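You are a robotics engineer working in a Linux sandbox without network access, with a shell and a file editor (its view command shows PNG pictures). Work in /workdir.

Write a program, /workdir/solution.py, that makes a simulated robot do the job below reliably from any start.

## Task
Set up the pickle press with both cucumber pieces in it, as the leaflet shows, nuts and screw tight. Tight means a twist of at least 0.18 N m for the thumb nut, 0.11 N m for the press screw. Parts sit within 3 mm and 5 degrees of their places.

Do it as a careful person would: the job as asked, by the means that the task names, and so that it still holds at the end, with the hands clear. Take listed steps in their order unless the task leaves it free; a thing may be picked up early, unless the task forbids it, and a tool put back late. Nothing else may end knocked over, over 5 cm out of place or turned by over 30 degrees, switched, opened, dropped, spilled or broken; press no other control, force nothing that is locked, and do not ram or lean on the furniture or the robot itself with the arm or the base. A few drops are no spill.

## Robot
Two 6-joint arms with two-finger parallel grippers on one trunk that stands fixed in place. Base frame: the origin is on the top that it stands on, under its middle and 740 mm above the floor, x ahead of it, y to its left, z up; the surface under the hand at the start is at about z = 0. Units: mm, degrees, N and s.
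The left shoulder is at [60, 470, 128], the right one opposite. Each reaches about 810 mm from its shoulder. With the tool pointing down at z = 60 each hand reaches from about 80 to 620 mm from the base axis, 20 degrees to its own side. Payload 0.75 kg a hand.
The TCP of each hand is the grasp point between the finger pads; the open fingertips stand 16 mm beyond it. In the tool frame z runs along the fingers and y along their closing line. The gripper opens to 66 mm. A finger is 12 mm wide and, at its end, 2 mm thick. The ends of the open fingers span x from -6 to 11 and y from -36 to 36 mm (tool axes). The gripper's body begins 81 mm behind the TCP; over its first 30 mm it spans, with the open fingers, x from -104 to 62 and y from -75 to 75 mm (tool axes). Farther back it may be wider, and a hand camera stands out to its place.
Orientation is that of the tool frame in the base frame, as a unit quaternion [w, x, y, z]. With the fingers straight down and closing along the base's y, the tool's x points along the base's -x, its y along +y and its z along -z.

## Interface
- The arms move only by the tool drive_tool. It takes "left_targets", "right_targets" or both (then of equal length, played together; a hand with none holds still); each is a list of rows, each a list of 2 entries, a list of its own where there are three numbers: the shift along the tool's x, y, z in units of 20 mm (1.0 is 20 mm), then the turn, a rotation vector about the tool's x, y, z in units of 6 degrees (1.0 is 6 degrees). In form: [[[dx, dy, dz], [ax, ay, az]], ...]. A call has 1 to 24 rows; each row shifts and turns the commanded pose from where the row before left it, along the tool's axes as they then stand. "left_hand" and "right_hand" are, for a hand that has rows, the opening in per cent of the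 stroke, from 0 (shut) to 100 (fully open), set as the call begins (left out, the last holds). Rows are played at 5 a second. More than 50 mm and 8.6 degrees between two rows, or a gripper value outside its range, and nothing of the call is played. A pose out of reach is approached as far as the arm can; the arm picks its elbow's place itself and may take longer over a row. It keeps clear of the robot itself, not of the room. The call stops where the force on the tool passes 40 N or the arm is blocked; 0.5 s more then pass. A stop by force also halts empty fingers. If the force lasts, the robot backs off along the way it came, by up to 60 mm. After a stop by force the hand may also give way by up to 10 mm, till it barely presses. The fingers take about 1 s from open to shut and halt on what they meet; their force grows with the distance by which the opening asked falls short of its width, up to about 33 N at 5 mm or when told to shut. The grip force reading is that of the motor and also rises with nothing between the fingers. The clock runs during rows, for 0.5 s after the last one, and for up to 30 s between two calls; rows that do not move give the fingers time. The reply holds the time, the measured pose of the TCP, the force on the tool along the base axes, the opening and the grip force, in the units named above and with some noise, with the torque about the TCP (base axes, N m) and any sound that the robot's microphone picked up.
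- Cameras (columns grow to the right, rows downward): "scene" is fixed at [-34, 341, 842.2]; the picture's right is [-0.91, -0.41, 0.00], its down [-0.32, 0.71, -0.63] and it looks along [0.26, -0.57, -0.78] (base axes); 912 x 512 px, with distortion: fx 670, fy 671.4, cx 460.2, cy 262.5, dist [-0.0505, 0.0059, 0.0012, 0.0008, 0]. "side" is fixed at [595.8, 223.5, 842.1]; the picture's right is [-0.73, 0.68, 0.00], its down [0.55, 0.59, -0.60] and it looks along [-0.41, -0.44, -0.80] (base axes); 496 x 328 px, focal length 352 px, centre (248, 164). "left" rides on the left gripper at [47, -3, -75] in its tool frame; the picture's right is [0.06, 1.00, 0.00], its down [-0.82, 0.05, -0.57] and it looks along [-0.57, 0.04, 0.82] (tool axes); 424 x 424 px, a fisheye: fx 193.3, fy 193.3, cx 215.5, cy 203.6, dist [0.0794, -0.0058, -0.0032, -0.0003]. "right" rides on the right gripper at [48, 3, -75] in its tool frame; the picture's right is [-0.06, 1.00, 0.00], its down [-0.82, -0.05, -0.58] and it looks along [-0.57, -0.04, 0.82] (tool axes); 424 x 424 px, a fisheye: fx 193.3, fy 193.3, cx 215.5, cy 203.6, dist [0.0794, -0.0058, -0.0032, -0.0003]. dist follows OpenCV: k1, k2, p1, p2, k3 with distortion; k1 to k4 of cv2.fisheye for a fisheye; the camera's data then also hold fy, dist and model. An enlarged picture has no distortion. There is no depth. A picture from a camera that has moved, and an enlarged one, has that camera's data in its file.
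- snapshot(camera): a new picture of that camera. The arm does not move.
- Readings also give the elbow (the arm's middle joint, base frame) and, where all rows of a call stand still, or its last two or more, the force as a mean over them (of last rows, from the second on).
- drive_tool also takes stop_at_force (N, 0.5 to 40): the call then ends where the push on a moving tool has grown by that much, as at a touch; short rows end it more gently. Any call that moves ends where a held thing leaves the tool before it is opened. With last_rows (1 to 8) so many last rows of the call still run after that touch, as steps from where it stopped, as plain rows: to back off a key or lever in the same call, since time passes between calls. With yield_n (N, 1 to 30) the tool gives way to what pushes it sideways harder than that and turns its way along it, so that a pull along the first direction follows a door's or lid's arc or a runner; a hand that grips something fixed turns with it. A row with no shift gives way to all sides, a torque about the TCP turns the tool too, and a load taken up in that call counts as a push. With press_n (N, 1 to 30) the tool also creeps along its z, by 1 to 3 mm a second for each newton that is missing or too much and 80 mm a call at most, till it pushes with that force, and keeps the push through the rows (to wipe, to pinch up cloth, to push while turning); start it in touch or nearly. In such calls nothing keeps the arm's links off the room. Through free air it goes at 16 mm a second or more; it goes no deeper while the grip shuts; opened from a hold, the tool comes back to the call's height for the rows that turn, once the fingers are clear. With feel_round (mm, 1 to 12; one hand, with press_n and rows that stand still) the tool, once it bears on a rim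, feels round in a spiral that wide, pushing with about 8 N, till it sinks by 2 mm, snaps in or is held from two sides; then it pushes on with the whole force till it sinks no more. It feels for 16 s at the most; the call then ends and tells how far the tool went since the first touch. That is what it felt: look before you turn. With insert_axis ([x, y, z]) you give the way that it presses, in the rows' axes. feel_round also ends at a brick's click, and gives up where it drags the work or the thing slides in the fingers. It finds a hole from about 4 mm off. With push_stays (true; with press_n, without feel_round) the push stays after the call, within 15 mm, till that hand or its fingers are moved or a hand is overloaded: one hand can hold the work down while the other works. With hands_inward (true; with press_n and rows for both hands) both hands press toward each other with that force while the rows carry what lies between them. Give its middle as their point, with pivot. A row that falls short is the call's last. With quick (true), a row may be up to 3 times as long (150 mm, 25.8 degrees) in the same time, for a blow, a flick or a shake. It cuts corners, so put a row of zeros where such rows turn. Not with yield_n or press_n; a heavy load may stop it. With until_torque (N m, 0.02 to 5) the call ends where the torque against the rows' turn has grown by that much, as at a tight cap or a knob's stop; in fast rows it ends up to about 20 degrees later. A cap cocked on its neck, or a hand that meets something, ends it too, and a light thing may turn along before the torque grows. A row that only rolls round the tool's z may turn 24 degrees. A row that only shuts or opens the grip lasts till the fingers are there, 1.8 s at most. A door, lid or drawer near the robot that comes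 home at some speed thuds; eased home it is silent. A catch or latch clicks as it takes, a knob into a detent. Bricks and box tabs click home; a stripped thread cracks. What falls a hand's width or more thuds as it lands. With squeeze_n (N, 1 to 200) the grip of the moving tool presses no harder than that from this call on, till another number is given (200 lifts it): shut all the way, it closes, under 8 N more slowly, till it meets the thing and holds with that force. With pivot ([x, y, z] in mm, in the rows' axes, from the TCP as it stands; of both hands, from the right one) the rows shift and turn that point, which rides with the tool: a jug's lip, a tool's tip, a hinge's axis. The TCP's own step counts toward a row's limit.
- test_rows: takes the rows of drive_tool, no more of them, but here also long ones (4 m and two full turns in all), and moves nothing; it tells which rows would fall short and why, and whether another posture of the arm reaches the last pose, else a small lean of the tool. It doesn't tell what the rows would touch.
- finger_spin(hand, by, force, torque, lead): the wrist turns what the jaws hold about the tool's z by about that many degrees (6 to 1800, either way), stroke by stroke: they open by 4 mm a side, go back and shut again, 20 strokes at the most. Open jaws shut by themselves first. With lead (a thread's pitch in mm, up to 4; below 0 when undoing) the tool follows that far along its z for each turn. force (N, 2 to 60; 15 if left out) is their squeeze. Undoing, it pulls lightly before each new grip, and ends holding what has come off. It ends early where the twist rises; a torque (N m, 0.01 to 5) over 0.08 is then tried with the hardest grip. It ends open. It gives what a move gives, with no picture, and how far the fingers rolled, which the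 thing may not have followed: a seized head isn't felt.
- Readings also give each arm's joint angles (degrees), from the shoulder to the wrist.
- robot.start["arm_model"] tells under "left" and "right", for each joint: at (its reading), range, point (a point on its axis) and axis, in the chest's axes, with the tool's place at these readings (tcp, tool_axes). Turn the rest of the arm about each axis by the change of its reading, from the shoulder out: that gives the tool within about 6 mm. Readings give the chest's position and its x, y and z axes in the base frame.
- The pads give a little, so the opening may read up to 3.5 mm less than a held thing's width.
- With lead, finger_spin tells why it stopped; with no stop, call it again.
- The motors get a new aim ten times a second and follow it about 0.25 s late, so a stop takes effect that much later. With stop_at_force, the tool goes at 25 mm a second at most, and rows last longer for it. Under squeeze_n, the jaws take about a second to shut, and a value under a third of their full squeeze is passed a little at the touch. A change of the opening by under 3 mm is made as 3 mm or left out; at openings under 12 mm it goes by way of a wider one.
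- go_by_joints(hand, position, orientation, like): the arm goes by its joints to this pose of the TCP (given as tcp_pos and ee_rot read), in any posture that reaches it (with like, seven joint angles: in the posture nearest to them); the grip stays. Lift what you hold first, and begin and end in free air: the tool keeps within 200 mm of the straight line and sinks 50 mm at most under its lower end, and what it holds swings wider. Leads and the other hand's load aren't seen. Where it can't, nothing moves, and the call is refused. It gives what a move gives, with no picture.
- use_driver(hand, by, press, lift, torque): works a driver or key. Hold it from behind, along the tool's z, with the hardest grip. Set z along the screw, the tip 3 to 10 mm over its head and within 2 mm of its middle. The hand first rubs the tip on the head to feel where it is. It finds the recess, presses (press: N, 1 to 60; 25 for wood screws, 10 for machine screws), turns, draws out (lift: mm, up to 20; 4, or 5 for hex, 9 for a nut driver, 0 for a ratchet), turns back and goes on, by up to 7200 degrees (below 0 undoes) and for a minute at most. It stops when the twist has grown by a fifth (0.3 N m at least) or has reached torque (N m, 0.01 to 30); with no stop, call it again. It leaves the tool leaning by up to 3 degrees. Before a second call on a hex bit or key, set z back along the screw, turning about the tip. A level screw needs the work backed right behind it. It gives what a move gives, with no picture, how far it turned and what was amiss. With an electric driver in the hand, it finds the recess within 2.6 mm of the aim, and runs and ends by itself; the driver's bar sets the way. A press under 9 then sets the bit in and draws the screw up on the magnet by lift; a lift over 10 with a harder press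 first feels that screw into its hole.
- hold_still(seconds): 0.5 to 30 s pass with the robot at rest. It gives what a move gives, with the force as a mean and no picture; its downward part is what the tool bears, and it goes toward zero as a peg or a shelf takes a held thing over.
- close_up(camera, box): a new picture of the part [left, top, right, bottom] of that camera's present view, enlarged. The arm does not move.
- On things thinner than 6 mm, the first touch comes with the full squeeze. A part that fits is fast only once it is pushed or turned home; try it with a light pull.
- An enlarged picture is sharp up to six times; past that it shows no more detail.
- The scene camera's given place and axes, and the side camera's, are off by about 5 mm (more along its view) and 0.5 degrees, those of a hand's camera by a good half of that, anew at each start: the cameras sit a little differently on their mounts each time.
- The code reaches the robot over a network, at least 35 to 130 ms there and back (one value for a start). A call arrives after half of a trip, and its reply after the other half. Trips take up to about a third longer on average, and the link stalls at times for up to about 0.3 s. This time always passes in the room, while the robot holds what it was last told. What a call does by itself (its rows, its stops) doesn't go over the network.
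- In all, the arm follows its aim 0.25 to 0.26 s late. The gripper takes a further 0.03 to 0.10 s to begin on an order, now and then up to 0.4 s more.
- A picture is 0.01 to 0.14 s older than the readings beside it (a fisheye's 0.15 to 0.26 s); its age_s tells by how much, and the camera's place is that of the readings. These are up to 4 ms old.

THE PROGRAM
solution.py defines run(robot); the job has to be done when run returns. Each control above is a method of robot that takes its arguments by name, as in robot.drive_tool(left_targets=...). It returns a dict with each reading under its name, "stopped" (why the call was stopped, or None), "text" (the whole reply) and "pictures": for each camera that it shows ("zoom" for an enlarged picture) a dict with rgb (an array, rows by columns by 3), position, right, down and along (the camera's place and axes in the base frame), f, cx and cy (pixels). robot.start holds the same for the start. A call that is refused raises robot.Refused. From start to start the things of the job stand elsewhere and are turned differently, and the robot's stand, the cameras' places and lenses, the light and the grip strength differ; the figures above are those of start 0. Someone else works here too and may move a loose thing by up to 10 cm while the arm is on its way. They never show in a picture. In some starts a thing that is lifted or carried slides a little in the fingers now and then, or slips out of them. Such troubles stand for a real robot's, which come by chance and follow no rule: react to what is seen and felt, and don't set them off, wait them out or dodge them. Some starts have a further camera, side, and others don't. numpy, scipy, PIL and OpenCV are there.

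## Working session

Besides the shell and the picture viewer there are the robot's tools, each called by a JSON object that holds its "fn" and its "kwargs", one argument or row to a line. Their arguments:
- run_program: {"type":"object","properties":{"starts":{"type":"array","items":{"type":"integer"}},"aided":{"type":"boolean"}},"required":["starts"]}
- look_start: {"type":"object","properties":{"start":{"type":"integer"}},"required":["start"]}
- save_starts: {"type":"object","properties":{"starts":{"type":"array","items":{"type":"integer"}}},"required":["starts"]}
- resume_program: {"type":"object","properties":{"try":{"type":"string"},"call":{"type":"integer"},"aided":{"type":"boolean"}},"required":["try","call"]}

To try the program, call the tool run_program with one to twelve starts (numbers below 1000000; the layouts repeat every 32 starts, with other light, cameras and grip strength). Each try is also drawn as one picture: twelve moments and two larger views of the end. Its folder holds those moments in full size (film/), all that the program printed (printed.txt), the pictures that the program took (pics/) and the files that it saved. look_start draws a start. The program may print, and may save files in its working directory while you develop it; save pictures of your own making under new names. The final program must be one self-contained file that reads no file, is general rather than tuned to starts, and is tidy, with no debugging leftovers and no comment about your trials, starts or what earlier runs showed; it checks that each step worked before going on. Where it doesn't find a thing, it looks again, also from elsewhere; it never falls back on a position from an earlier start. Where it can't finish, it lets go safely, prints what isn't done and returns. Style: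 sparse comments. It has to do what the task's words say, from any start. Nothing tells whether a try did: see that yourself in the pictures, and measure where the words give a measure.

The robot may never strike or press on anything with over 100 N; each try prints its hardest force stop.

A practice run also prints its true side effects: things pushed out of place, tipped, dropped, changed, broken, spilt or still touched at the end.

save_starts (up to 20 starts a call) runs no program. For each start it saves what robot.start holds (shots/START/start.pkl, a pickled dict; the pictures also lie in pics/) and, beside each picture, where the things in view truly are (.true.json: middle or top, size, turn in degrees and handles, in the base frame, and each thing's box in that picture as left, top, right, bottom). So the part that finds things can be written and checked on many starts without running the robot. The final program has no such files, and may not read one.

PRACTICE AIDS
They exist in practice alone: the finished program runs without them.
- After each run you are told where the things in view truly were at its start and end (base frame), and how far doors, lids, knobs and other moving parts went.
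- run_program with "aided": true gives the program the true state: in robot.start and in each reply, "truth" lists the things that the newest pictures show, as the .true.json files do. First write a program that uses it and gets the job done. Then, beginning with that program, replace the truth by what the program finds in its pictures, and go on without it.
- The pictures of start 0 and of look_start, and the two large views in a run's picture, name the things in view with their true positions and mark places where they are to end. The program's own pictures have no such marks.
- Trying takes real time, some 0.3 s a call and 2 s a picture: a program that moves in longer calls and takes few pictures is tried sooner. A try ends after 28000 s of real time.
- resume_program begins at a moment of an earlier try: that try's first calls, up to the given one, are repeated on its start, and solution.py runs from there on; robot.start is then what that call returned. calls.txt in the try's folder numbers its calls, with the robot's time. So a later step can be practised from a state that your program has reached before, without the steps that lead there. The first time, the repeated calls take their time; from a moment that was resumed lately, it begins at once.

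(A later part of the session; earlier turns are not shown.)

```bash
cd /workdir && cat src/10_geom.py src/20_parts.py src/30_fit.py
```

```text
"""Assembles the pickle press: dish, cucumbers, lid, yoke, thumb nuts, press screw.

Poses are 4 x 4 matrices in the base frame; lengths are in mm, angles in degrees.
"""
import itertools
from collections import namedtuple
from functools import lru_cache

import cv2
import numpy as np
from scipy.spatial.transform import Rotation

norm = np.linalg.norm


class Failed(Exception):
    """A step cannot be carried on."""


class Retry(Exception):
    """The part is not where it was thought to be; its step begins again."""


# ---------------------------------------------------------------- geometry

def vec(*v):
    return np.array(v, float)


def unit(v):
    return v / (norm(v, axis=-1, keepdims=True) + 1e-12)


def pose(p=(0, 0, 0), R=None):
    T = np.eye(4)
    T[:3, 3] = p
    if R is not None:
        T[:3, :3] = R
    return T


def shift(x=0, y=0, z=0):
    return pose((x, y, z))


def turn(x=0, y=0, z=0):
    return pose(R=cv2.Rodrigues(np.radians(vec(x, y, z)))[0])


def inv(T):
    return pose(-T[:3, :3].T @ T[:3, 3], T[:3, :3].T)


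def apply(T, P):
    return np.asarray(P, float) @ T[:3, :3].T + T[:3, 3]


def rotvec(R):
    return np.degrees(Rotation.from_matrix(R[:3, :3]).as_rotvec())


def nudge(T, twist):
    """T moved by twist[:3] and turned about its own origin by twist[3:], both in base axes."""
    return pose(T[:3, 3] + twist[:3], (turn(*twist[3:]) @ T)[:3, :3])


def between(A, B):
    """The twist that nudges A onto B."""
    return np.r_[B[:3, 3] - A[:3, 3], rotvec(B[:3, :3] @ A[:3, :3].T)]


def blend(A, B, share):
    return nudge(A, between(A, B) * share)


def angle(a, b):
    return np.degrees(np.arctan2(norm(np.cross(a, b)), np.dot(a, b)))


def heading(v):
    return np.degrees(np.arctan2(v[1], v[0]))


def tilt(T):
    return angle(T[:3, 2], (0, 0, 1))


def flat(x, y, z, yaw):
    return shift(x, y, z) @ turn(z=yaw)


def apart(A, B):
    return norm(A[:2, 3] - B[:2, 3])


def halves(T):
    return [T, T @ turn(z=180)]


def nearest(poses, T):
    return min(poses, key=lambda P: norm(between(P, T)))


def around(p, reach):
    return p[0] - reach, p[0] + reach, p[1] - reach, p[1] + reach


DOWN = turn(y=180)

# ---------------------------------------------------------------- arm kinematics

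UPPER, CRANK, FORE, HAND = 300.0, 60.0, 300.0, 199.7
Q_LOW = vec(-170, -100, 19, -120, 10, -168)
Q_HIGH = vec(170, 67, 172, 120, 122, 168)


def chain(shoulder, q):
    """Tool pose, and the axis of each joint with a point on it."""
    A = pose(shoulder) @ turn(z=q[0])
    E = A @ turn(y=q[1]) @ shift(CRANK, 0, UPPER) @ turn(y=q[2])
    W = E @ shift(z=FORE) @ turn(z=q[3]) @ turn(y=q[4])
    T = W @ turn(z=q[5]) @ shift(z=HAND)
    axes = np.array([A[:3, 2], A[:3, 1], A[:3, 1], E[:3, 2], W[:3, 1], W[:3, 2]])
    points = np.array([shoulder, shoulder, E[:3, 3], W[:3, 3], W[:3, 3], W[:3, 3]])
    return T, axes, points


def twists(shoulder, q):
    """The tool's twist for a degree of each joint."""
    T, axes, points = chain(shoulder, q)
    return np.hstack([np.radians(np.cross(axes, T[:3, 3] - points)), axes]).T


def joints(shoulder, T):
    """Joint angles for a tool pose, elbow up; out of reach the elbow comes out straight."""
    w = T[:3, 3] - HAND * T[:3, 2] - shoulder
    r, upper, crank = norm(w[:2]), np.hypot(UPPER, CRANK), np.arctan2(CRANK, UPPER)
    bend = np.arccos(np.clip((w @ w - upper ** 2 - FORE ** 2) / (2 * upper * FORE), -1, 1))
    lean = np.arctan2(r, w[2]) - np.arctan2(FORE * np.sin(bend), upper + FORE * np.cos(bend))
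    q = np.degrees([np.arctan2(w[1], w[0]), lean - crank, bend + crank])
    M = (turn(z=q[0]) @ turn(y=q[1] + q[2]))[:3, :3].T @ T[:3, :3]
    wrist = np.arctan2(M[1, 2], M[0, 2]), np.arccos(np.clip(M[2, 2], -1, 1)), np.arctan2(M[2, 1], -M[2, 0])
    return np.r_[q, np.degrees(wrist)]


class Rig:
    """How an arm and its camera truly lie: joint offsets (6), sag (2) and camera mount (6)."""

    SIGMA = vec(1.5, 1.0, 1.5, 4.0, 2.5, 3.0, 0.8, 0.8, 3.0, 3.0, 3.0, 0.5, 0.5, 0.5)

    def __init__(self, shoulder, mount):
        self.shoulder, self.mount = shoulder, mount
        self.x, self.mean, self.sigma = np.zeros(14), np.zeros(14), self.SIGMA.copy()

    def _levers(self, q):
        _, _, points = chain(self.shoulder, q)
        return norm(points[3, :2] - points[1, :2]) / 400 - 1, norm(points[3, :2] - points[2, :2]) / 300 - 1

    def offsets(self, q):
        d = self.x[:6].copy()
        d[1:3] += self.x[6:8] * self._levers(q)
        return d

    def tool(self, q):
        return chain(self.shoulder, q + self.offsets(q))[0]

    def solve(self, T):
        q = joints(self.shoulder, T)
        return q - self.offsets(q)

    def eye(self):
        """The camera in the tool frame; its mount error turns about the TCP."""
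        return pose(self.x[8:11]) @ turn(*self.x[11:]) @ self.mount

    def jacobian(self, q):
        """The camera's twist for each of the 14 figures."""
        T, axes, points = chain(self.shoulder, q + self.offsets(q))
        c, R = (T @ self.eye())[:3, 3], T[:3, :3].T
        J = np.hstack([np.radians(np.cross(axes, c - points)), axes])
        sag = J[1:3] * vec(*self._levers(q))[:, None]
        return np.vstack([J, sag, np.hstack([R, 0 * R]), np.hstack([np.radians(np.cross(R, c - T[:3, 3])), R])]).T


# ---------------------------------------------------------------- cameras

def camera_pose(picture):
    u, _, vt = np.linalg.svd(np.stack([picture["right"], picture["down"], picture["along"]], 1))
    return pose(picture["position"], u @ vt)


def sample(image, uv):
    grid = uv.reshape(len(uv), -1, 2).astype(np.float32)
    out = cv2.remap(image, grid[..., 0], grid[..., 1], cv2.INTER_LINEAR, borderMode=cv2.BORDER_REPLICATE)
    return out.reshape(uv.shape[:-1] + image.shape[2:])


class View:
    """One picture and where it was taken from."""

    def __init__(self, picture, rig=None, q=None, width=0.0, gain=None):
        self.f = vec(picture["f"], picture.get("fy", picture["f"]))
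        self.c = vec(picture["cx"], picture["cy"]) - 0.5
        self.model, self.k = picture.get("model"), picture.get("dist")
        self.rig, self.q, self.width, self.read = rig, q, width, camera_pose(picture)
        self.slack, self.colours = np.zeros(6), None
        rgb = np.asarray(picture["rgb"], np.float32)
        self.gain = self._white(rgb) if gain is None else gain
        self.rgb = rgb * self.gain
        self.size = vec(rgb.shape[1], rgb.shape[0])
        self.place()
        self.mask = self.finger_mask()

    @staticmethod
    def _white(rgb):
        px = rgb[::3, ::3].reshape(-1, 3)
        top = px.max(1)
        grey = px[(top > 70) & (top < 235) & (np.ptp(px, axis=1) < 0.22 * top)]
        if len(grey) < 200:
            return np.ones(3, np.float32)
        return np.median(grey.mean(1, keepdims=True) / grey, axis=0).astype(np.float32)

    def place(self):
        self.T = nudge(self.rig.tool(self.q) @ self.rig.eye() if self.rig else self.read, self.slack)
        self.origin = self.T[:3, 3]
        self.tool = self.T @ inv(self.rig.eye()) if self.rig else None

    def project(self, P):
        x, y, z = np.moveaxis((np.asarray(P, float) - self.origin) @ self.T[:3, :3], -1, 0)
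        k = self.k
        if self.model == "fisheye":
            r = np.hypot(x, y) + 1e-9
            t = np.arctan2(r, z)
            s = np.minimum(t * t, 2.0)
            g = t * (1 + s * (k[0] + s * (k[1] + s * (k[2] + s * k[3])))) / r
            u, v = x * g, y * g
        else:
            z = np.maximum(z, 1e-3)
            u, v = x / z, y / z
            if k is not None:
                s = np.minimum(u * u + v * v, 2.0)
                g = 1 + s * (k[0] + s * (k[1] + s * k[4]))
                u, v = (u * g + 2 * k[2] * u * v + k[3] * (s + 2 * u * u),
                        v * g + 2 * k[3] * u * v + k[2] * (s + 2 * v * v))
        return np.stack([u, v], -1) * self.f + self.c

    def inside(self, uv, margin=2):
        ok = ((uv > margin) & (uv < self.size - 1 - margin)).all(-1)
        if self.model == "fisheye":
            ok &= norm(uv - self.c, axis=-1) < 1.19 * self.f[0] - margin
        return ok

    def finger_mask(self, grow=3):
        """True where the fingers or the gripper's rail fill the picture."""
        mask = np.zeros(self.rgb.shape[:2], np.uint8)
        if self.rig:
            for piece in gripper_pieces(self.width):
                uv = np.clip(self.project(apply(self.tool, piece)), -2e4, 2e4)
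                cv2.fillConvexPoly(mask, cv2.convexHull(np.round(uv).astype(np.int32)), 1)
            size = 2 * int(grow * max(1, self.f[0] / 300)) + 1
            mask = cv2.dilate(mask, np.ones((size, size), np.uint8))
        return mask


# ---------------------------------------------------------------- the parts

BASE_TOP, SEAT_TOP, SHOULDER_Z, STUD_TOP, POST_X = 18.0, 24.0, 90.0, 124.0, 90.0
DISH_L, DISH_W, DISH_H, DISH_WALL, DISH_FLOOR = 130.0, 85.0, 50.0, 3.0, 3.0
CUCUMBER_R, LID_H, YOKE_H, NUT_H, STAND_H = 15.0, 30.0, 16.0, 16.0, 22.0
KNOB_HALF, SCREW_TIP = 10.0, -50.0

# Solids are upright prisms: length, width, corner radius, bottom, top, x of the middle, wall.
SOLIDS = {
    "frame": [(224, 130, 2, 0, BASE_TOP, 0, 0), (147, 102, 12, BASE_TOP, SEAT_TOP, 0, 6)]
    + [(16, 16, 8, BASE_TOP, SHOULDER_Z, x, 0) for x in (-POST_X, POST_X)]
    + [(8, 8, 4, SHOULDER_Z, STUD_TOP, x, 0) for x in (-POST_X, POST_X)],
    "dish": [(DISH_L, DISH_W, 10, 0, DISH_H, 0, DISH_WALL), (DISH_L, DISH_W, 10, 0, DISH_FLOOR, 0, 0)],
    "cucumber": [(30, 30, 15, -50, 50, 0, 0)],
    "lid": [(118, 73, 8, 0, 8, 0, 0), (28, 28, 14, 8, LID_H, 0, 0)],
    "yoke": [(216, 34, 1, 0, YOKE_H, 0, 0)],
    "nut": [(28, 28, 14, 0, NUT_H, 0, 0)],
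    "screw": [(41, 41, 20.5, -KNOB_HALF, KNOB_HALF, 0, 0), (10, 10, 5, SCREW_TIP, -KNOB_HALF, 0, 0)],
    "stand": [(48, 48, 1, 0, STAND_H, 0, 0)],
    "board": [(100, 112, 1, 0, 9, 0, 0)],
    "cartridge": [(54, 54, 27, 0, 75, 0, 0)],
}


def prism_distance(P, solid):
    length, width, r, bottom, top, x, wall = solid
    a, b = np.abs(P[..., 0] - x) - length / 2 + r, np.abs(P[..., 1]) - width / 2 + r
    side = np.hypot(np.maximum(a, 0), np.maximum(b, 0)) + np.minimum(np.maximum(a, b), 0) - r
    if wall:
        side = np.abs(side + wall / 2) - wall / 2
    up = np.maximum(bottom - P[..., 2], P[..., 2] - top)
    return np.hypot(np.maximum(side, 0), np.maximum(up, 0)) + np.minimum(np.maximum(side, up), 0)


@lru_cache(maxsize=None)
def rim_points(length, width, r, step=4.0):
    """Points round a rounded rectangle, with their outward normals."""
    points, normals = [], []
    for k in range(4):
        a, b = (length / 2, width / 2) if k % 2 == 0 else (width / 2, length / 2)
        n, m = int(2 * (b - r) / step), (int(np.clip(r / 2, 4, 7)) if r > 2.5 else 0)
        arc = (np.arange(m) + 0.5) * np.pi / 2 / max(m, 1)
        out = np.column_stack([np.cos(arc), np.sin(arc), 0 * arc])
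        side = np.column_stack([np.full(n, a), ((np.arange(n) + 0.5) / max(n, 1) * 2 - 1) * (b - r), np.zeros(n)])
        R = turn(z=90 * k)
        points.append(apply(R, np.vstack([side, vec(a - r, b - r, 0) + r * out])))
        normals.append(apply(R, np.vstack([np.tile(vec(1, 0, 0), (n, 1)), out])))
    return np.vstack(points), np.vstack(normals)


# An edge is (points, tangents, outward directions, look); the look says what changes across it.

def loop(length, width, r, z, look, x=0.0):
    P, N = rim_points(length, width, r)
    return P + (x, 0, z), np.cross((0, 0, 1), N), N, look


def ring(r, z, look, x=0.0):
    return loop(2 * r, 2 * r, r, z, look, x)


def outline(eye, length, width, r, bottom, top, look):
    P, T, N, _ = loop(length, width, r, 0, look)
    near = ((eye - P) * N).sum(1) > 0
    if eye[2] < bottom:
        near = ~near
    P[:, 2] = np.where(near, bottom, top)
    return P, T, N, look


def end_arc(eye, r, z, outward, look):
    """The half of an end face's rim that is part of the outline."""
    P, T, N, _ = ring(r, z, look)
    keep = (unit(eye - P) * N).sum(1) * np.sign((z - eye[2]) * outward) > 0.12
    return P[keep], T[keep], unit(N[keep] + (0, 0, outward)), look


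def flanks(eye, r, bottom, top, look, x=0.0):
    d = eye[:2] - (x, 0)
    z = np.linspace(bottom, top, max(3, int((top - bottom) / 3)) if norm(d) > 1.3 * r else 0)
    a = np.arctan2(d[1], d[0]) + np.arccos(min(1, r / (norm(d) + 1e-9))) * np.repeat([1, -1], len(z))
    N = np.column_stack([np.cos(a), np.sin(a), 0 * a])
    return r * N + np.column_stack([0 * a + x, 0 * a, np.tile(z, 2)]), np.tile(vec(0, 0, 1), (len(a), 1)), N, look


def edges_of(kind, eye):
    if kind == "frame":
        studs = [e for x in (-POST_X, POST_X)
                 for e in (flanks(eye, 4, SHOULDER_Z + 3, STUD_TOP - 2, "steel", x), ring(3, STUD_TOP, "steel", x))]
        return [outline(eye, 224, 130, 1, 0, BASE_TOP, "wood")] + studs
    if kind == "dish":
        return [loop(DISH_L - 3, DISH_W - 3, 8.5, DISH_H - 1.5, "bead")]
    if kind == "cucumber":
        return [flanks(eye, CUCUMBER_R, -48, 48, "green")] + [
            end_arc(eye, CUCUMBER_R, 50 * s, s, "green") for s in (-1, 1)]
    if kind == "lid":
        return [outline(eye, 118, 73, 8, 0, 8, "wood"), ring(10.5, LID_H, "disc")]
    if kind == "yoke":
        return [outline(eye, 216, 34, 1, 0, YOKE_H, "wood"), ring(6.4, YOKE_H, "hole"), ring(12, YOKE_H, "insert")] + [
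            ring(4.8, YOKE_H, "hole", x) for x in (-POST_X, POST_X)]
    if kind == "nut":
        return [outline(eye, 27.6, 27.6, 13.8, 0.5, NUT_H - 0.5, "brass"), flanks(eye, 13.8, 2, NUT_H - 2, "brass"),
                ring(4.3, NUT_H, "bore")]
    if kind == "screw":
        return [flanks(eye, 5, SCREW_TIP + 6, -KNOB_HALF - 2, "steel"), end_arc(eye, 3.6, SCREW_TIP, -1, "steel"),
                flanks(eye, 20.3, 3 - KNOB_HALF, KNOB_HALF - 3, "red")] + [
            end_arc(eye, 19, KNOB_HALF * s, s, "red") for s in (-1, 1)]
    if kind == "stand":
        return [outline(eye, 48, 48, 1, 0, STAND_H, "wood"), ring(6.5, STAND_H, "hole")]
    if kind == "cartridge":
        return [ring(27, 75, "disc")]
    return [outline(eye, 100, 112, 1, 0, 8, "brass")]


# Weights of red, green and blue that give a value which rises outward across the edge.
LOOKS = {
    "wood": (-1, 0, 1), "hole": (1, 0, 0), "bore": (0.5, 0.5, -0.7), "disc": (1, 0, -1), "insert": (0, -0.6, 1),
    "green": (1, -1, 0), "red": (-1, 1, 0), "brass": (-0.5, -0.5, 1), "dark": (0.4, 0.3, 0.3), "bead": (1, 0, -0.6),
}

RESTING = vec(30, 30, 0.3, 0.15, 0.15, 20)


class Thing:
    def __init__(self, kind, T, sigma=RESTING, solids=None):
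        self.kind, self.T, self.sigma, self.solids = kind, T, sigma, solids or SOLIDS[kind]
        self.axes = np.eye(3)  # of sigma, which says how far a fit may move the thing
        self.score, self.support, self.seen = 0.0, 0.0, 0

    @property
    def p(self):
        return self.T[:3, 3]

    def distance(self, P):
        Q = apply(inv(self.T), P)
        return np.min([prism_distance(Q, s) for s in self.solids], axis=0)

    def edges(self, origin):
        return edges_of(self.kind, apply(inv(self.T), origin))

    def skin(self):
        """Points on the surface, in the thing's own frame."""
        return np.vstack([rim_points(length, width, r, 14)[0][::1 + (r > 2.5)] + (x, 0, z)
                          for length, width, r, bottom, top, x, _ in self.solids
                          for z in np.linspace(bottom, top, 2 + int((top - bottom) / 25))])


# The finger's cross-section along the tool's z: z, x from, x to, y from, y to (y from the pad).
FINGER = np.array([(16, -1, 9.5, 0, 2), (-35, -22, 19, 6, 21), (-48, -27, 29, 8, 25), (-60, -31, 27, 9, 25),
                   (-72, -22, 23, 10, 25)], float)


def finger_points(width, side, low=-72.0, high=16.0, step=6.0):
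    z = np.linspace(low, high, int((high - low) / step) + 1)
    x0, x1, y0, y1 = (np.interp(z, FINGER[::-1, 0], FINGER[::-1, k]) for k in (1, 2, 3, 4))
    return np.vstack([np.column_stack([x0 + (x1 - x0) * a, side * (width / 2 + y), z])
                      for a in np.linspace(0, 1, 4) for y in (y0, y1)])


def gripper_pieces(width):
    rail = np.array([(x, y, z) for x, z in ((-22, -66), (22, -74)) for y in (-75, -30, 0, 30, 75)], float)
    return [finger_points(width, s, *span) for s in (-1, 1) for span in ((-35, 16), (-72, -36))] + [rail]


# The rest of the hand as balls (x, y, z, radius): rail, the two cameras, motor and wrist.
BODY = np.array([(0, y, -99, 23) for y in (-56, -28, 0, 28, 56)] + [(48, 0, -82, 17), (30, 0, -105, 20)]
                + [(x, y, -116, 22) for x in (-84, -50) for y in (-5, 5)] + [(0, 0, z, 38) for z in (-130, -165, -200)], float)


@lru_cache(maxsize=64)
def hand_balls(width):
    fingers = np.vstack([finger_points(width, s, step=9.0) for s in (-1, 1)])
    return np.vstack([np.column_stack([fingers, np.zeros(len(fingers))]), BODY])


class Fingers(Thing):
    """The open fingers, whose outline shows where the camera sits on the hand."""

    def __init__(self, view):
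        super().__init__("fingers", view.tool, vec(4, 4, 4, 1e-3, 1e-3, 1e-3), [(1, 1, 0, 0, 1, 0, 0)])
        self.width = view.width

    def edges(self, origin):
        lines = (((8.5, 0.2, 16), (0, 0.2, 16), (0, -1, 0.5)), ((-1.4, 0.45, 14), (-17, 5.3, -24), (-1, -1, 0)),
                 ((9.8, 2.5, 14), (16.6, 15.1, -20), (1, 1, 0)))
        out = []
        for side, (a, b, n) in itertools.product((-1, 1), lines):
            mirror = vec(1, side, 1)
            P = (np.linspace(a, b, 14) + (0, self.width / 2, 0)) * mirror
            out.append((P, np.tile(unit(P[1] - P[0]), (14, 1)), np.tile(unit(vec(*n)) * mirror, (14, 1)), "dark"))
        return out


# ---------------------------------------------------------------- fitting outlines to pictures

def hidden(P, origin, thing, others):
    """Which points lie behind something, seen from origin."""
    d = origin - P
    steps = np.minimum(np.geomspace(2.5, 160, 26)[None, :], norm(d, axis=1)[:, None])
    Q = P[:, None] + unit(d)[:, None] * steps[..., None]
    out = thing.distance(Q).min(1) < -1.0
    for other in others:
        if other is not thing and other.distance(P).min() < 160:
            out |= other.distance(Q).min(1) < 0.5
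    return out


def strength(profile, look, step, width):
    """How much the colours along each search line look like the wanted edge, place by place."""
    lag = max(1, int(round(1 / step)))
    rise = np.roll(profile, -lag, 1) - np.roll(profile, lag, 1)
    if look == "steel":
        return norm(rise, axis=2) * 0.6
    rise = rise @ np.float32(LOOKS[look])
    if look == "bead":
        half, at = np.round(np.maximum(width, 2) / 2 / step).astype(int)[:, None], np.arange(rise.shape[1])
        inner, outer = (np.take_along_axis(rise, (at + s * half) % len(at), 1) for s in (-1, 1))
        return 1.5 * np.sqrt(np.maximum(-inner, 0) * np.maximum(outer, 0))
    return rise


def match_edges(view, thing, reach, others):
    """Finds the thing's edges within reach (mm) of where its pose puts them."""
    mask = view.mask * (thing.kind != "fingers")
    groups = [g for g in thing.edges(view.origin) if len(g[0])]
    if not groups:
        return None
    local, tangent, outward = (np.vstack([g[k] for g in groups]) for k in range(3))
    group = np.concatenate([np.full(len(g[0]), k) for k, g in enumerate(groups)])
    P, R = apply(thing.T, local), thing.T[:3, :3]
    uv = view.project(P)
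    keep = view.inside(uv)
    if keep.any():
        keep[keep] = (sample(mask, uv[keep][:, None])[:, 0] == 0) & ~hidden(P[keep], view.origin, thing, others)
    if keep.sum() < 4:
        return None
    local, P, uv, group = local[keep], P[keep], uv[keep], group[keep]
    along = (view.project(P + 0.1 * tangent[keep] @ R.T) - uv) * 10
    normal = unit(along[:, ::-1] * (1, -1))
    normal *= np.sign(((view.project(P + 0.1 * outward[keep] @ R.T) - uv) * normal).sum(1))[:, None]
    across = unit(np.cross(P - view.origin, tangent[keep] @ R.T))
    scale = norm(view.project(P + 0.1 * across) - uv, axis=1) * 10
    span = float(np.clip(reach * np.median(scale), 1.5, 70))
    step = 0.5 if span < 10 else 1.0
    pad = 2 + (1.6 * scale.max() if thing.kind == "dish" else 0)
    s = np.arange(-int((span + pad) / step), int((span + pad) / step) + 1) * step
    lines = uv[:, None] + s[None, :, None] * normal[:, None]
    profile = sum(sample(view.rgb, lines + k * unit(along)[:, None]) for k in (-1, 0, 1)) / 3
    score = np.zeros(lines.shape[:2], np.float32)
    for k, g in enumerate(groups):
        if (group == k).any():
            score[group == k] = strength(profile[group == k], g[3], step, 3 * scale[group == k])
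    peak = (score >= np.roll(score, 1, 1)) & (score > np.roll(score, -1, 1)) & (np.abs(s) <= span)
    peak &= view.inside(lines) & (sample(mask, lines) == 0)
    best = np.clip((score * peak * (1 - 0.5 * (s / span) ** 2)).argmax(1), 1, len(s) - 2)
    a, b, c = (score[np.arange(len(best)), best + k] for k in (-1, 0, 1))
    offset = s[best] + step * np.clip((a - c) / (2 * (a - 2 * b + c) - 1e-6), -0.5, 0.5)
    found = (b > 11) & peak[np.arange(len(best)), best]
    return dict(view=view, thing=thing, local=local, target=uv + offset[:, None] * normal, normal=normal,
                found=found, scale=scale, span=span, group=group)


def misses(m):
    return ((m["view"].project(apply(m["thing"].T, m["local"])) - m["target"]) * m["normal"]).sum(1)


def fit(views, things, reaches, others=(), slack=None, calibrate=False):
    """Moves the things (and, if asked, the cameras) until their edges lie on those of the pictures."""
    rigs = list({id(v.rig): v.rig for v in views if v.rig}.values()) if calibrate else []
    loose = list(views) if slack is not None else []
    at, size = {}, 0
    for item in list(things) + loose + rigs:
        at[id(item)] = slice(size, size + (14 if isinstance(item, Rig) else 6))
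        size = at[id(item)].stop
    begin = [t.T for t in things]
    sigma = np.concatenate([t.sigma for t in things] + [slack if v.rig else vec(5, 5, 5, 0.5, 0.5, 0.5) for v in loose]
                           + [r.sigma for r in rigs])
    axes = np.eye(size)
    for t in things:
        axes[at[id(t)], at[id(t)]] = np.kron(np.eye(2), t.axes)
    prior = axes @ np.diag(sigma ** -2.0) @ axes.T
    for reach in reaches:
        matches = [match_edges(v, t, reach, others) for v in views for t in things]
        matches = [m for m in matches if m]
        for narrow in (2, 3.5, 5):
            drift = np.concatenate([between(T, t.T) for T, t in zip(begin, things)] + [v.slack for v in loose]
                                   + [r.x - r.mean for r in rigs])
            H, g = prior.copy(), prior @ drift
            by_rig = {id(v): v.rig.jacobian(v.q) for v in views if v.rig and calibrate}
            for m in matches:
                view, thing = m["view"], m["thing"]
                P = apply(thing.T, m["local"])
                uv, r = view.project(P), misses(m)
                pull = np.column_stack([((view.project(P + 0.05 * e) - uv) * m["normal"]).sum(1) * 20 for e in np.eye(3)])
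                J = np.zeros((len(P), size))
                J[:, at[id(thing)]] = np.hstack([pull, np.radians(np.cross(P - thing.p, pull))])
                by_view = -np.hstack([pull, np.radians(np.cross(P - view.origin, pull))])
                if loose:
                    J[:, at[id(view)]] = by_view
                if id(view) in by_rig:
                    J[:, at[id(view.rig)]] = by_view @ by_rig[id(view)]
                noise = np.hypot(0.9, 0.3 * m["scale"])
                w = m["found"] / (1 + (r / np.maximum(m["span"] / narrow, 0.6 * noise)) ** 2) ** 2 / noise ** 2
                H += J.T @ (J * w[:, None])
                g += J.T @ (w * r)
            move = -np.linalg.solve(H, g)
            for t in things:
                t.T = nudge(t.T, move[at[id(t)]])
            for r in rigs:
                r.x = r.x + move[at[id(r)]]
            for v in loose:
                v.slack = v.slack + move[at[id(v)]]
            for v in views:
                v.place()
    spread = np.sqrt(np.diag(np.linalg.inv(H)))
    for t in things:
        good = [m["found"] & (np.abs(misses(m)) < np.hypot(1.0, 0.8 * m["scale"])) for m in matches if m["thing"] is t]
        t.seen = int(sum(g.sum() for g in good))
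        t.support = t.seen / max(1, sum(len(g) for g in good))
        t.spread = spread[at[id(t)]]
    return matches
```

```bash
cd /workdir && cat src/40_find.py src/50_arm.py src/60_survey.py
```

```text
# ---------------------------------------------------------------- finding things

TABLE = (-60, 620, -620, 440)

# colour, height at which it shows, length, width, corner radius, turn after which it looks the same
PATTERNS = {
    "frame": ("wood", 16, 226, 132, 2, 180), "yoke": ("wood", 12, 216, 36, 1, 180), "lid": ("wood", 6, 118, 74, 8, 180),
    "stand": ("wood", 15, 51, 51, 1, 90), "board": ("straw", 6, 100, 112, 1, 180), "nut": ("brass", 11, 28, 28, 14, 0),
    "cucumber": ("green", 15, 98, 30, 4, 180), "screw": ("red", 21, 25, 41, 5, 180), "cartridge": ("blue", 75, 54, 54, 27, 0),
    "dish": ("bead", DISH_H - 1.5, DISH_L - 3, DISH_W - 3, 8.5, 180),
}


def colour_maps(view):
    """How much each pixel looks like each material, and which pixels show the table's things at all."""
    if view.colours is None:
        hue, sat, val = cv2.split(cv2.cvtColor(view.rgb / 255, cv2.COLOR_RGB2HSV))
        hue = (hue + 60) % 360 - 60

        def over(v, level, soft):
            return np.clip((v - level) / soft + 0.5, 0, 1)

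        def shade(low, high, saturation):
            return over(hue, low, 4) * over(-hue, -high, 4) * over(sat, saturation, 0.1) * over(val, 0.2, 0.1)

        size = 2 * int(max(2, view.f[0] / 80)) + 1
        red, blue = view.rgb[..., 0], view.rgb[..., 2]
        dark, cool = (cv2.morphologyEx(v, cv2.MORPH_BLACKHAT, np.ones((size, size))) for v in (red, red - blue))
        bead = over(dark, 14, 12) * over(cool, 8, 6) * over(blue - red, 0, 10)
        view.colours = dict(
            wood=shade(16, 40, 0.2), brass=shade(39, 60, 0.55), green=shade(72, 140, 0.22), red=shade(-18, 12, 0.35),
            straw=shade(41, 64, 0.22), blue=shade(190, 220, 0.42), bead=cv2.dilate(bead, np.ones((2, 2))),
            clear=((view.mask == 0) & ((val > 0.24) | (sat > 0.35))).astype(np.float32))
    return view.colours


def plan_view(views, colour, cells):
    """The share of a colour at these points, over all the views, and where any view sees them."""
    total = weight = np.zeros(cells.shape[:2], np.float32)
    for view in views:
        uv, maps, ray = view.project(cells), colour_maps(view), view.origin - cells
        steep = np.clip(unit(ray)[..., 2] - 0.45, 0, 1)
        w = view.inside(uv) * sample(maps["clear"], uv) * steep * view.f[0] / norm(ray, axis=-1)
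        total, weight = total + w * sample(maps[colour], uv), weight + w
    return np.float32(total / (weight + 1e-6)), np.float32(weight > 0.01)


def candidates(kind, views, others, area, floor, count):
    """The likeliest places of a thing that lies on this floor: (score, x, y, yaw)."""
    colour, height, length, width, r, period = PATTERNS[kind]
    cell = 2.5 if kind == "dish" else np.clip(length / 30, 2.5, 5)
    x, y = np.meshgrid(np.arange(area[0], area[1], cell), np.arange(area[2], area[3], cell), indexing="ij")
    cells = np.dstack([x, y, np.full_like(x, floor + height)])
    share, seen = plan_view(views, colour, cells)
    for other in others:
        if other.kind in PATTERNS and other.kind != "dish" and floor < 1 and other.p[2] < 30:
            level = cells * (1, 1, 0) + (0, 0, other.p[2] + (other.kind not in ("cucumber", "screw")))
            if other.kind != "board" or kind == "nut":
                seen *= other.distance(level) > 1
    half = int((np.hypot(length, width) / 2 + 14) / cell)
    grid = np.dstack([*np.mgrid[-half:half + 1, -half:half + 1] * cell, np.zeros((2 * half + 1,) * 2)])
    best, turned = np.full_like(share, -1), np.zeros_like(share)
    for yaw in np.arange(0, period or 1, 5 if length > 100 else 9):
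        d = prism_distance(apply(turn(z=-yaw), grid), (length, width, r, -999, 999, 0, 0))
        inner, outer = (np.abs(d) < 2.2, np.abs(np.abs(d) - 9) < 3) if kind == "dish" else (d < -1, np.abs(d - 8) < 4)
        (a, na), (b, nb) = ([cv2.filter2D(m, -1, np.float32(k / k.sum()), borderType=cv2.BORDER_CONSTANT)
                             for m in (share * seen, seen)] for k in (inner, outer))
        score = a / np.maximum(na, 0.7) - b / np.maximum(nb, 0.3)
        turned[score > best] = yaw
        best = np.maximum(best, score)
    out = []
    while len(out) < count and best.max() > 0.15:
        i = np.unravel_index(best.argmax(), best.shape)
        out.append((best[i], x[i], y[i], turned[i]))
        best[np.hypot(x - x[i], y - y[i]) < max(0.7 * min(length, width), 0.3 * length)] = -1
    return out


def lying(kind, x, y, floor, yaw):
    """The ways in which a thing may lie whose colour shows at this place."""
    if kind == "cucumber":
        ways = [(flat(x, y, floor + CUCUMBER_R + 1, yaw) @ turn(y=90), vec(30, 30, 3, 4, 4, 20))]
    elif kind == "screw":
        ways = [(flat(x, y, floor + 21, yaw + flip) @ turn(y=-lean), vec(30, 30, 1, 4, 4, 20))
                for flip in (0, 180) for lean in (90, 68)]
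    else:
        ways = [(flat(x, y, floor, yaw), RESTING)]
    return [Thing(kind, T, sigma) for T, sigma in ways]


def best_views(views, thing, count):
    def worth(view):
        uv = view.project(thing.p + np.mgrid[-1:2, -1:2, 0:1].reshape(3, -1).T * min(PATTERNS[thing.kind][2:4]) / 2)
        shown = view.inside(uv) * (sample(view.mask, uv[:, None])[:, 0] == 0)
        return shown.mean() * view.f[0] / norm(view.origin - thing.p) * unit(view.origin - thing.p)[2]
    return sorted(views, key=worth, reverse=True)[:count]


def find(kind, views, others=(), area=TABLE, floor=0.0, count=4):
    """Things of this kind whose outlines fit the views, the most convincing first."""
    found = []
    for score, x, y, yaw in candidates(kind, views, others, area, floor, count):
        ways = lying(kind, x, y, floor, yaw)
        for thing in ways:
            fit(best_views(views, thing, 4), [thing], (8, 4, 2), others)
        thing = max(ways, key=lambda t: t.support)
        thing.score = score
        if thing.support > 0.35 and thing.seen >= 12 and norm(thing.p[:2] - (x, y)) < 20:
            found.append(thing)
    return sorted(found, key=lambda t: -t.score * t.support)


# ---------------------------------------------------------------- the room

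class Room:
    """What is known to stand round the robot."""

    def __init__(self):
        self.parts, self.frame = [], None
        self.fixtures = [Thing("trunk", pose(), solids=[(104, 104, 52, 0, 70, 0, 0), (64, 64, 32, 0, 900, 0, 0)])] + [
            Thing("mount", shift(60, y, 0), solids=[(205, 205, 60, 0, 22, 0, 0), (140, 140, 70, 0, 150, 0, 0),
                                                    (110, 90, 5, 0, 80, -110, 0)]) for y in (-470, 470)]

    def all(self, kind):
        return [t for t in self.parts if t.kind == kind]

    def without(self, *things):
        return [t for t in self.parts if t not in things]

    def edge(self):
        """The room is known to be free only a little beyond the parts and the right arm's mount."""
        return min([t.p[1] for t in self.parts] + [-470]) - 92

    def gaps(self, balls, skip=()):
        """For each obstacle, how far each set of balls keeps from it; the last is the leaflet's possible place."""
        P, r = balls[..., :3], balls[..., 3]
        x, y, z = np.moveaxis(P, -1, 0)
        gaps = [t.distance(P) for t in self.without(*skip) + self.fixtures]
        gaps.append(y - self.edge())
        fx, fy = self.frame.p[:2] if self.frame else (np.inf, 0)
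        gaps.append(np.maximum.reduce([(fx + 88 - x) * 0.89 + z * 0.45, np.abs(y - fy) - 300, z - 270]))
        return np.minimum((np.array(gaps) - r).min(-1), 1e3)


# ---------------------------------------------------------------- moving an arm

STILL = [[0, 0, 0], [0, 0, 0]]
OPEN = 66.0
BAND = vec(0.2, 0.9, 0.45, 0.25, 0.4, 0.35)
ROUGH, FAIR, FINE = vec(5, 5, 5, 2, 2, 2), vec(1, 1, 1, 1, 1, 1.2), vec(0.3, 0.3, 1.3, 0.8, 0.8, 2)


class Arm:
    """One arm. Its joints stop short of their aim by a sag and a band of friction, which are learned as it goes."""

    def __init__(self, robot, name, room):
        self.robot, self.name, self.room = robot, name, room
        self.side = 1 if name == "left" else -1
        self.shoulder = vec(60, 470 * self.side, 128)
        self.held = self.grasp = self.gain = None
        self.read(robot.start)
        self.rig = Rig(self.shoulder, inv(chain(self.shoulder, self.q)[0]) @ camera_pose(robot.start["pictures"][name]))
        self.aim, self.aim_known = self.q.copy(), False
        self.sag, self.band, self.way = np.zeros(6), BAND.copy(), np.zeros(6)

    def read(self, reply):
        self.reply, self.width = reply, float(reply[self.name + "_gripper_width"])
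        self.force = vec(*reply[self.name + "_force"])
        q = np.delete(reply[self.name + "_joint angles"], 2) * vec(-self.side, 1, 1, -self.side, 1, -self.side)
        tcp = pose(reply[self.name + "_tcp_pos"], Rotation.from_quat(np.roll(reply[self.name + "_ee_rot"], -1)).as_matrix())
        J = twists(self.shoulder, q)
        self.q = q + np.linalg.solve(J.T @ J + np.eye(6), J.T @ between(chain(self.shoulder, q)[0], tcp))
        if self.held:
            self.held.T = self.T @ inv(self.grasp)

    @property
    def T(self):
        return self.rig.tool(self.q)

    def reaches(self, T, margin=0.0):
        q = self.rig.solve(T)
        return bool(np.all((q > Q_LOW + margin) & (q < Q_HIGH - margin))) and self.elbow_room(q) > 0

    def elbow_room(self, q):
        """How far the top of the upper arm, which swings back for near poses, keeps from the room's edge."""
        return self.shoulder[1] + UPPER * np.sin(np.radians(q[1])) * np.sin(np.radians(q[0])) - 32 - self.room.edge()

    def balls(self, q, load):
        """The hand with its load and the forearm, as balls."""
        T, _, points = chain(self.shoulder, q + self.rig.offsets(q))
        centres = np.vstack([apply(T, load[:, :3]), np.linspace(points[3], points[2], 5)[1:]])
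        return np.column_stack([centres, np.r_[load[:, 3], 28, 28, 28, 35]])

    def load(self, width):
        if not self.held:
            return hand_balls(width)
        skin = apply(inv(self.grasp), self.held.skin())
        return np.vstack([hand_balls(width), np.column_stack([skin, np.zeros(len(skin))])])

    def drive(self, rows, **options):
        for first in range(0, len(rows), 24):
            self.read(self.robot.drive_tool(**{self.name + "_targets": rows[first:first + 24]}, **options))
            if self.reply["stopped"]:
                self.forget_aim()
                return False
        return True

    def forget_aim(self):
        self.aim, self.aim_known, self.way = self.q + self.sag, False, np.zeros(6)

    def regain_aim(self):
        """In free air: gives the arm an absolute aim again."""
        if not self.aim_known:
            T = chain(self.shoulder, self.q + self.sag)[0]
            try:
                reply = self.robot.go_by_joints(
                    hand=self.name, position=T[:3, 3].tolist(), like=list(self.reply[self.name + "_joint angles"]),
                    orientation=np.roll(Rotation.from_matrix(T[:3, :3]).as_quat(), 1).tolist())
            except self.robot.Refused:
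                return
            self.aim, self.aim_known = self.q + self.sag, True
            self.read(reply)

    def rows_along(self, aims, pace):
        """Rows that take the aim through these joint angles, at no more than pace mm a row."""
        dense = [self.aim]
        for q in aims:
            dense += list(np.linspace(dense[-1], q, 2 + int(np.abs(q - dense[-1]).max() / 3))[1:])
        poses = [chain(self.shoulder, q)[0] for q in dense]
        steps = np.array([between(A, B) for A, B in zip(poses, poses[1:])])
        cost = np.max([norm(steps[:, :3], axis=1) / pace, norm(steps[:, 3:], axis=1) / 7.5,
                       np.abs(np.diff(dense, axis=0)).max(1) / 9], axis=0)
        total = np.r_[0, np.cumsum(cost + 1e-9)]
        rows, A = [], poses[0]
        for s in np.linspace(0, total[-1], 2 + int(total[-1]))[1:]:
            B = chain(self.shoulder, np.array([np.interp(s, total, column) for column in np.transpose(dense)]))[0]
            step, A = inv(A) @ B, B
            rows.append([(step[:3, 3] / 20).tolist(), (rotvec(step) / 6).tolist()])
        self.aim = dense[-1]
        return rows

    def play(self, legs, pace=40, still=2, learn=True, opening=None, **options):
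        """Takes the joints through the legs' angles; tells whether nothing stopped the arm."""
        begin, before, rows = self.q, self.way.copy(), []
        at, used = self.q.copy(), np.zeros(6, bool)
        for leg in legs:
            aims = []
            for q in leg:
                moves = np.abs(q - at) > 0.02
                self.way[moves], at[moves] = np.sign(q - at)[moves], q[moves]
                used |= moves
                aims.append(np.where(used, at + self.sag + self.way * self.band, self.aim))
            rows += self.rows_along(aims, pace) + [STILL]
        if opening is not None:
            options[self.name + "_hand"] = float(np.clip(100 * opening / OPEN, 0, 100))
        if not self.drive(rows + [STILL] * (still - 1), **options):
            return False
        if learn:
            short = (at - self.q) * used
            turned = (self.way * before < 0) & (np.abs(at - begin).max() < 4)
            band = np.clip(self.band + turned * self.way * short / 2, 0.4 * BAND, 2 * BAND)
            self.sag += np.clip(short - self.way * (band - self.band), -1.5, 1.5)
            self.band = band
        return True

    def line(self, A, B):
        steps = 1 + int(max(norm(between(A, B)[:3]) / 8, norm(between(A, B)[3:]) / 4))
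        return [self.rig.solve(self.within_reach(blend(A, B, s))) for s in np.linspace(0, 1, steps + 1)[1:]]

    def within_reach(self, T):
        """T, moved toward the shoulder or away from it as far as the arm needs."""
        inward = np.r_[unit((self.shoulder - T[:3, 3] + HAND * T[:3, 2])[:2]), 0]
        for _ in range(200):
            q = self.rig.solve(T)
            if q[2] > Q_LOW[2] and self.elbow_room(q) > 0:
                break
            T = shift(*inward * (1.5 if q[2] <= Q_LOW[2] else -3)) @ T
        return T

    def go(self, T, **options):
        return self.play([self.line(self.T, T)], **options)

    def settle(self, T, tolerance, rounds=6):
        """Small moves, each by those joints that promise the least error, until the tool is at T."""
        for _ in range(rounds):
            error = between(self.T, T) / tolerance
            if np.abs(error).max() < 1:
                return True
            J, options = twists(self.shoulder, self.q) / tolerance[:, None], []
            for use in itertools.product((0, 1), repeat=6):
                K = J * use
                dq = np.linalg.solve(K.T @ K + 1e-3 * np.eye(6), K.T @ error)
                jitter = np.where(dq * self.way < 0, 0.09, 0.05)
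                options.append((norm(error - K @ dq) ** 2 + norm(K * jitter) ** 2, dq))
            if not self.play([[self.q + min(options[1:], key=lambda o: o[0])[1]]]):
                return False
        return bool(np.abs(between(self.T, T) / tolerance).max() < 1)

    def route(self, T, width):
        """The lowest way up, over and down to T that keeps clear of everything."""
        here, load, best = self.T, self.load(width), None
        for z in np.arange(min(max(here[2, 3], T[2, 3]), 260), 345, 20):
            A, B = (self.within_reach(shift(z=max(0, z - P[2, 3])) @ P) for P in (here, T))
            a, b = self.rig.solve(A), self.rig.solve(B)
            over = list(np.linspace(a, b, 2 + int(np.abs(b - a).max() / 3)))[1:]
            legs = [self.line(here, A)] * int(apart(here, A) + A[2, 3] - here[2, 3] > 3) + [over]
            legs += [self.line(B, T)] * int(B[2, 3] > T[2, 3])
            path = [self.q] + [q for leg in legs for q in leg]
            balls = np.array([self.balls(q, load) for q in path])
            gaps = np.vstack([self.room.gaps(balls, [self.held]), (balls[..., 2] - balls[..., 3]).min(1)])
            need = np.minimum(24, np.minimum(gaps[:, 0], gaps[:, -1]) - 3)
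            lack = max((need - gaps.min(1)).max(), 10 * np.max(path[1:] - Q_HIGH), -5 - min(map(self.elbow_room, path)))
            if best is None or lack < best[0] - 1:
                best = lack, legs
            if lack <= 0:
                break
        return best[1]

    def travel(self, T, opening=None, still=2):
        self.regain_aim()
        legs = self.route(T, max(self.width, opening or 0))
        return self.play(legs, pace=32 if self.held else 45, still=still, opening=opening)

    def lift(self, height, **options):
        return self.go(shift(z=height) @ self.T, **options)

    def fingers(self, opening, **options):
        self.drive([STILL] * 2, **{self.name + "_hand": float(np.clip(100 * opening / OPEN, 0, 100))}, **options)

    def look(self):
        view = View(self.robot.snapshot(camera=self.name)["pictures"][self.name], self.rig, self.q, self.width)
        self.gain = view.gain
        return view

    def magnify(self, view, points):
        """An enlarged picture of that part of the view which holds the points."""
        uv = np.clip(view.project(points), 0, view.size - 1)
        half = np.clip(np.ptp(uv, axis=0).max() / 2 + 8, 36, 150)
        middle = np.clip((uv.min(0) + uv.max(0)) / 2, half, view.size - 1 - half)
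        reply = self.robot.close_up(camera=self.name, box=[int(v) for v in np.r_[middle - half, middle + half]])
        return View(reply["pictures"]["zoom"], self.rig, self.q, self.width, self.gain)

    def vantage(self, point, distance, yaw=0.0, sway=0.0):
        """A clear pose with the point in the open part of the picture; the tool leans if it has to."""
        outward, load = heading(point - self.shoulder), self.load(OPEN)
        for lean, extra, more in itertools.product(sorted(range(-35, 50, 7), key=abs), (0, 40), (0, 30, -30)):
            R = turn(z=outward) @ turn(y=-lean) @ turn(x=sway) @ turn(z=yaw + more) @ DOWN
            T = pose(point) @ R @ shift(-35, 0, -distance - extra)
            if self.reaches(T, 8) and self.room.gaps(self.balls(self.rig.solve(T), load), [self.held]).min() > 15:
                return T
        return None


# ---------------------------------------------------------------- getting to know the table

WANTED = (("cucumber", 2), ("board", 1), ("screw", 1), ("yoke", 1), ("lid", 1), ("stand", 1), ("nut", 2), ("dish", 1),
          ("cartridge", 1))
SLACK = vec(0.15, 0.15, 0.15, 0.06, 0.06, 0.06)
# Places to look at (x, y toward the arm's own side, the hand's turn) so that the whole table is seen.
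LOOKOUTS = ((310, 300, -30), (370, 430, 50), (180, 290, 0), (150, 140, -30), (330, 130, 20))


class Survey:
    """Finds the parts, and with them how each arm and camera truly lies."""

    def __init__(self, robot):
        self.robot, self.room = robot, Room()
        self.arms = [Arm(robot, name, self.room) for name in ("right", "left")]
        self.views = []

    @staticmethod
    def lookout(arm, x, y, yaw):
        arm.travel(arm.vantage(vec(x, y * arm.side, 0), 270, -yaw * arm.side), OPEN, still=4)
        return arm.look()

    @staticmethod
    def park(arm):
        T = shift(300, 390 * arm.side, 290) @ DOWN
        if norm(between(arm.T, T)[:3]) > 40:
            arm.travel(T, OPEN)

    @staticmethod
    def locate_camera(arm, wide):
        """Takes the camera's place on the hand from where the open fingers show."""
        for _ in range(3):
            view = arm.magnify(wide, apply(wide.tool, [(4, y, 16) for y in (-42, 42)]))
            fingers = Fingers(view)
            fit([view], [fingers], (10, 6, 3, 1.5, 1))
            if fingers.support > 0.7:
                arm.rig.x[8:11] -= (inv(view.tool) @ fingers.T)[:3, 3]
                arm.rig.mean[8:11], arm.rig.sigma[8:11] = arm.rig.x[8:11], 0.4
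                break
            arm.go(arm.T @ turn(z=25), still=4)
        wide.place()
        wide.mask = wide.finger_mask()

    def sight_frame(self, view):
        area = around(self.room.frame.p, 220) if self.room.frame else TABLE
        for score, x, y, yaw in candidates("frame", [view], (), area, 0, 2):
            frame = Thing("frame", flat(x, y, 0, yaw), vec(30, 30, 20, 5, 5, 20))
            fit([view], [frame], (20, 12, 6, 3, 2))
            if score > 0.5 and frame.support > 0.8 and frame.seen > 110:
                return frame
        return None

    def add_frame_view(self, view):
        """Lays the view onto the frame, then lets the arm's figures take up the difference."""
        seen, room = self.sight_frame(view), self.room
        if seen is None:
            return False
        if room.frame is None:
            room.frame = Thing("frame", flat(*seen.p[:2], 0, heading(seen.T[:3, 0])))
            room.parts.append(room.frame)
        view.slack = between(view.T, room.frame.T @ inv(nearest(halves(seen.T), room.frame.T)) @ view.T)
        view.place()
        self.views.append(view)
        fit(self.views, [room.frame], (3, 2), slack=SLACK, calibrate=True)
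        return True

    def calibrate(self, arm):
        spare = []
        for place in LOOKOUTS:
            spare.append(self.lookout(arm, *place))
            if len(spare) == 1:
                self.locate_camera(arm, spare[0])
            if self.room.frame or self.add_frame_view(spare[-1]):
                break
        else:
            raise Failed("the press frame was not found")
        good = 0
        for yaw, sway, distance in ((0, 0, 250), (65, 16, 230), (-65, -16, 230), (-20, 20, 210), (20, -20, 270),
                                    (90, 0, 260), (-90, 0, 260), (0, 0, 300)):
            T = arm.vantage(self.room.frame.p, distance, yaw, sway)
            if T is not None and good < 5 and T[2, 3] > 170:
                arm.travel(T, still=4)
                good += self.add_frame_view(arm.look())
        if good < 3:
            raise Failed(f"the {arm.name} hand's camera did not get a clear view of the frame")
        spare += [self.lookout(arm, *place) for place in LOOKOUTS[len(spare):][::-1]]
        self.park(arm)
        return [v for v in spare if v not in self.views]

    def survey(self):
        for arm in self.arms:
            self.park(arm)
        spare = [view for arm in self.arms for view in self.calibrate(arm)]
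        for view in spare:
            view.place()
        self.views += spare
        room = self.room
        for kind, count in WANTED:
            for _ in range(count):
                room.parts += find(kind, self.views, room.parts, count=3)[:1]
        marks = [t for t in room.parts if t.kind in ("frame", "dish", "lid", "yoke", "stand", "cucumber") and t.support > 0.5]
        fit(self.views, marks, (6, 3, 2, 1.5), room.parts, SLACK, calibrate=True)
        for thing in room.without(*marks):
            fit(best_views(self.views, thing, 4), [thing], (6, 3, 2), room.parts)
```

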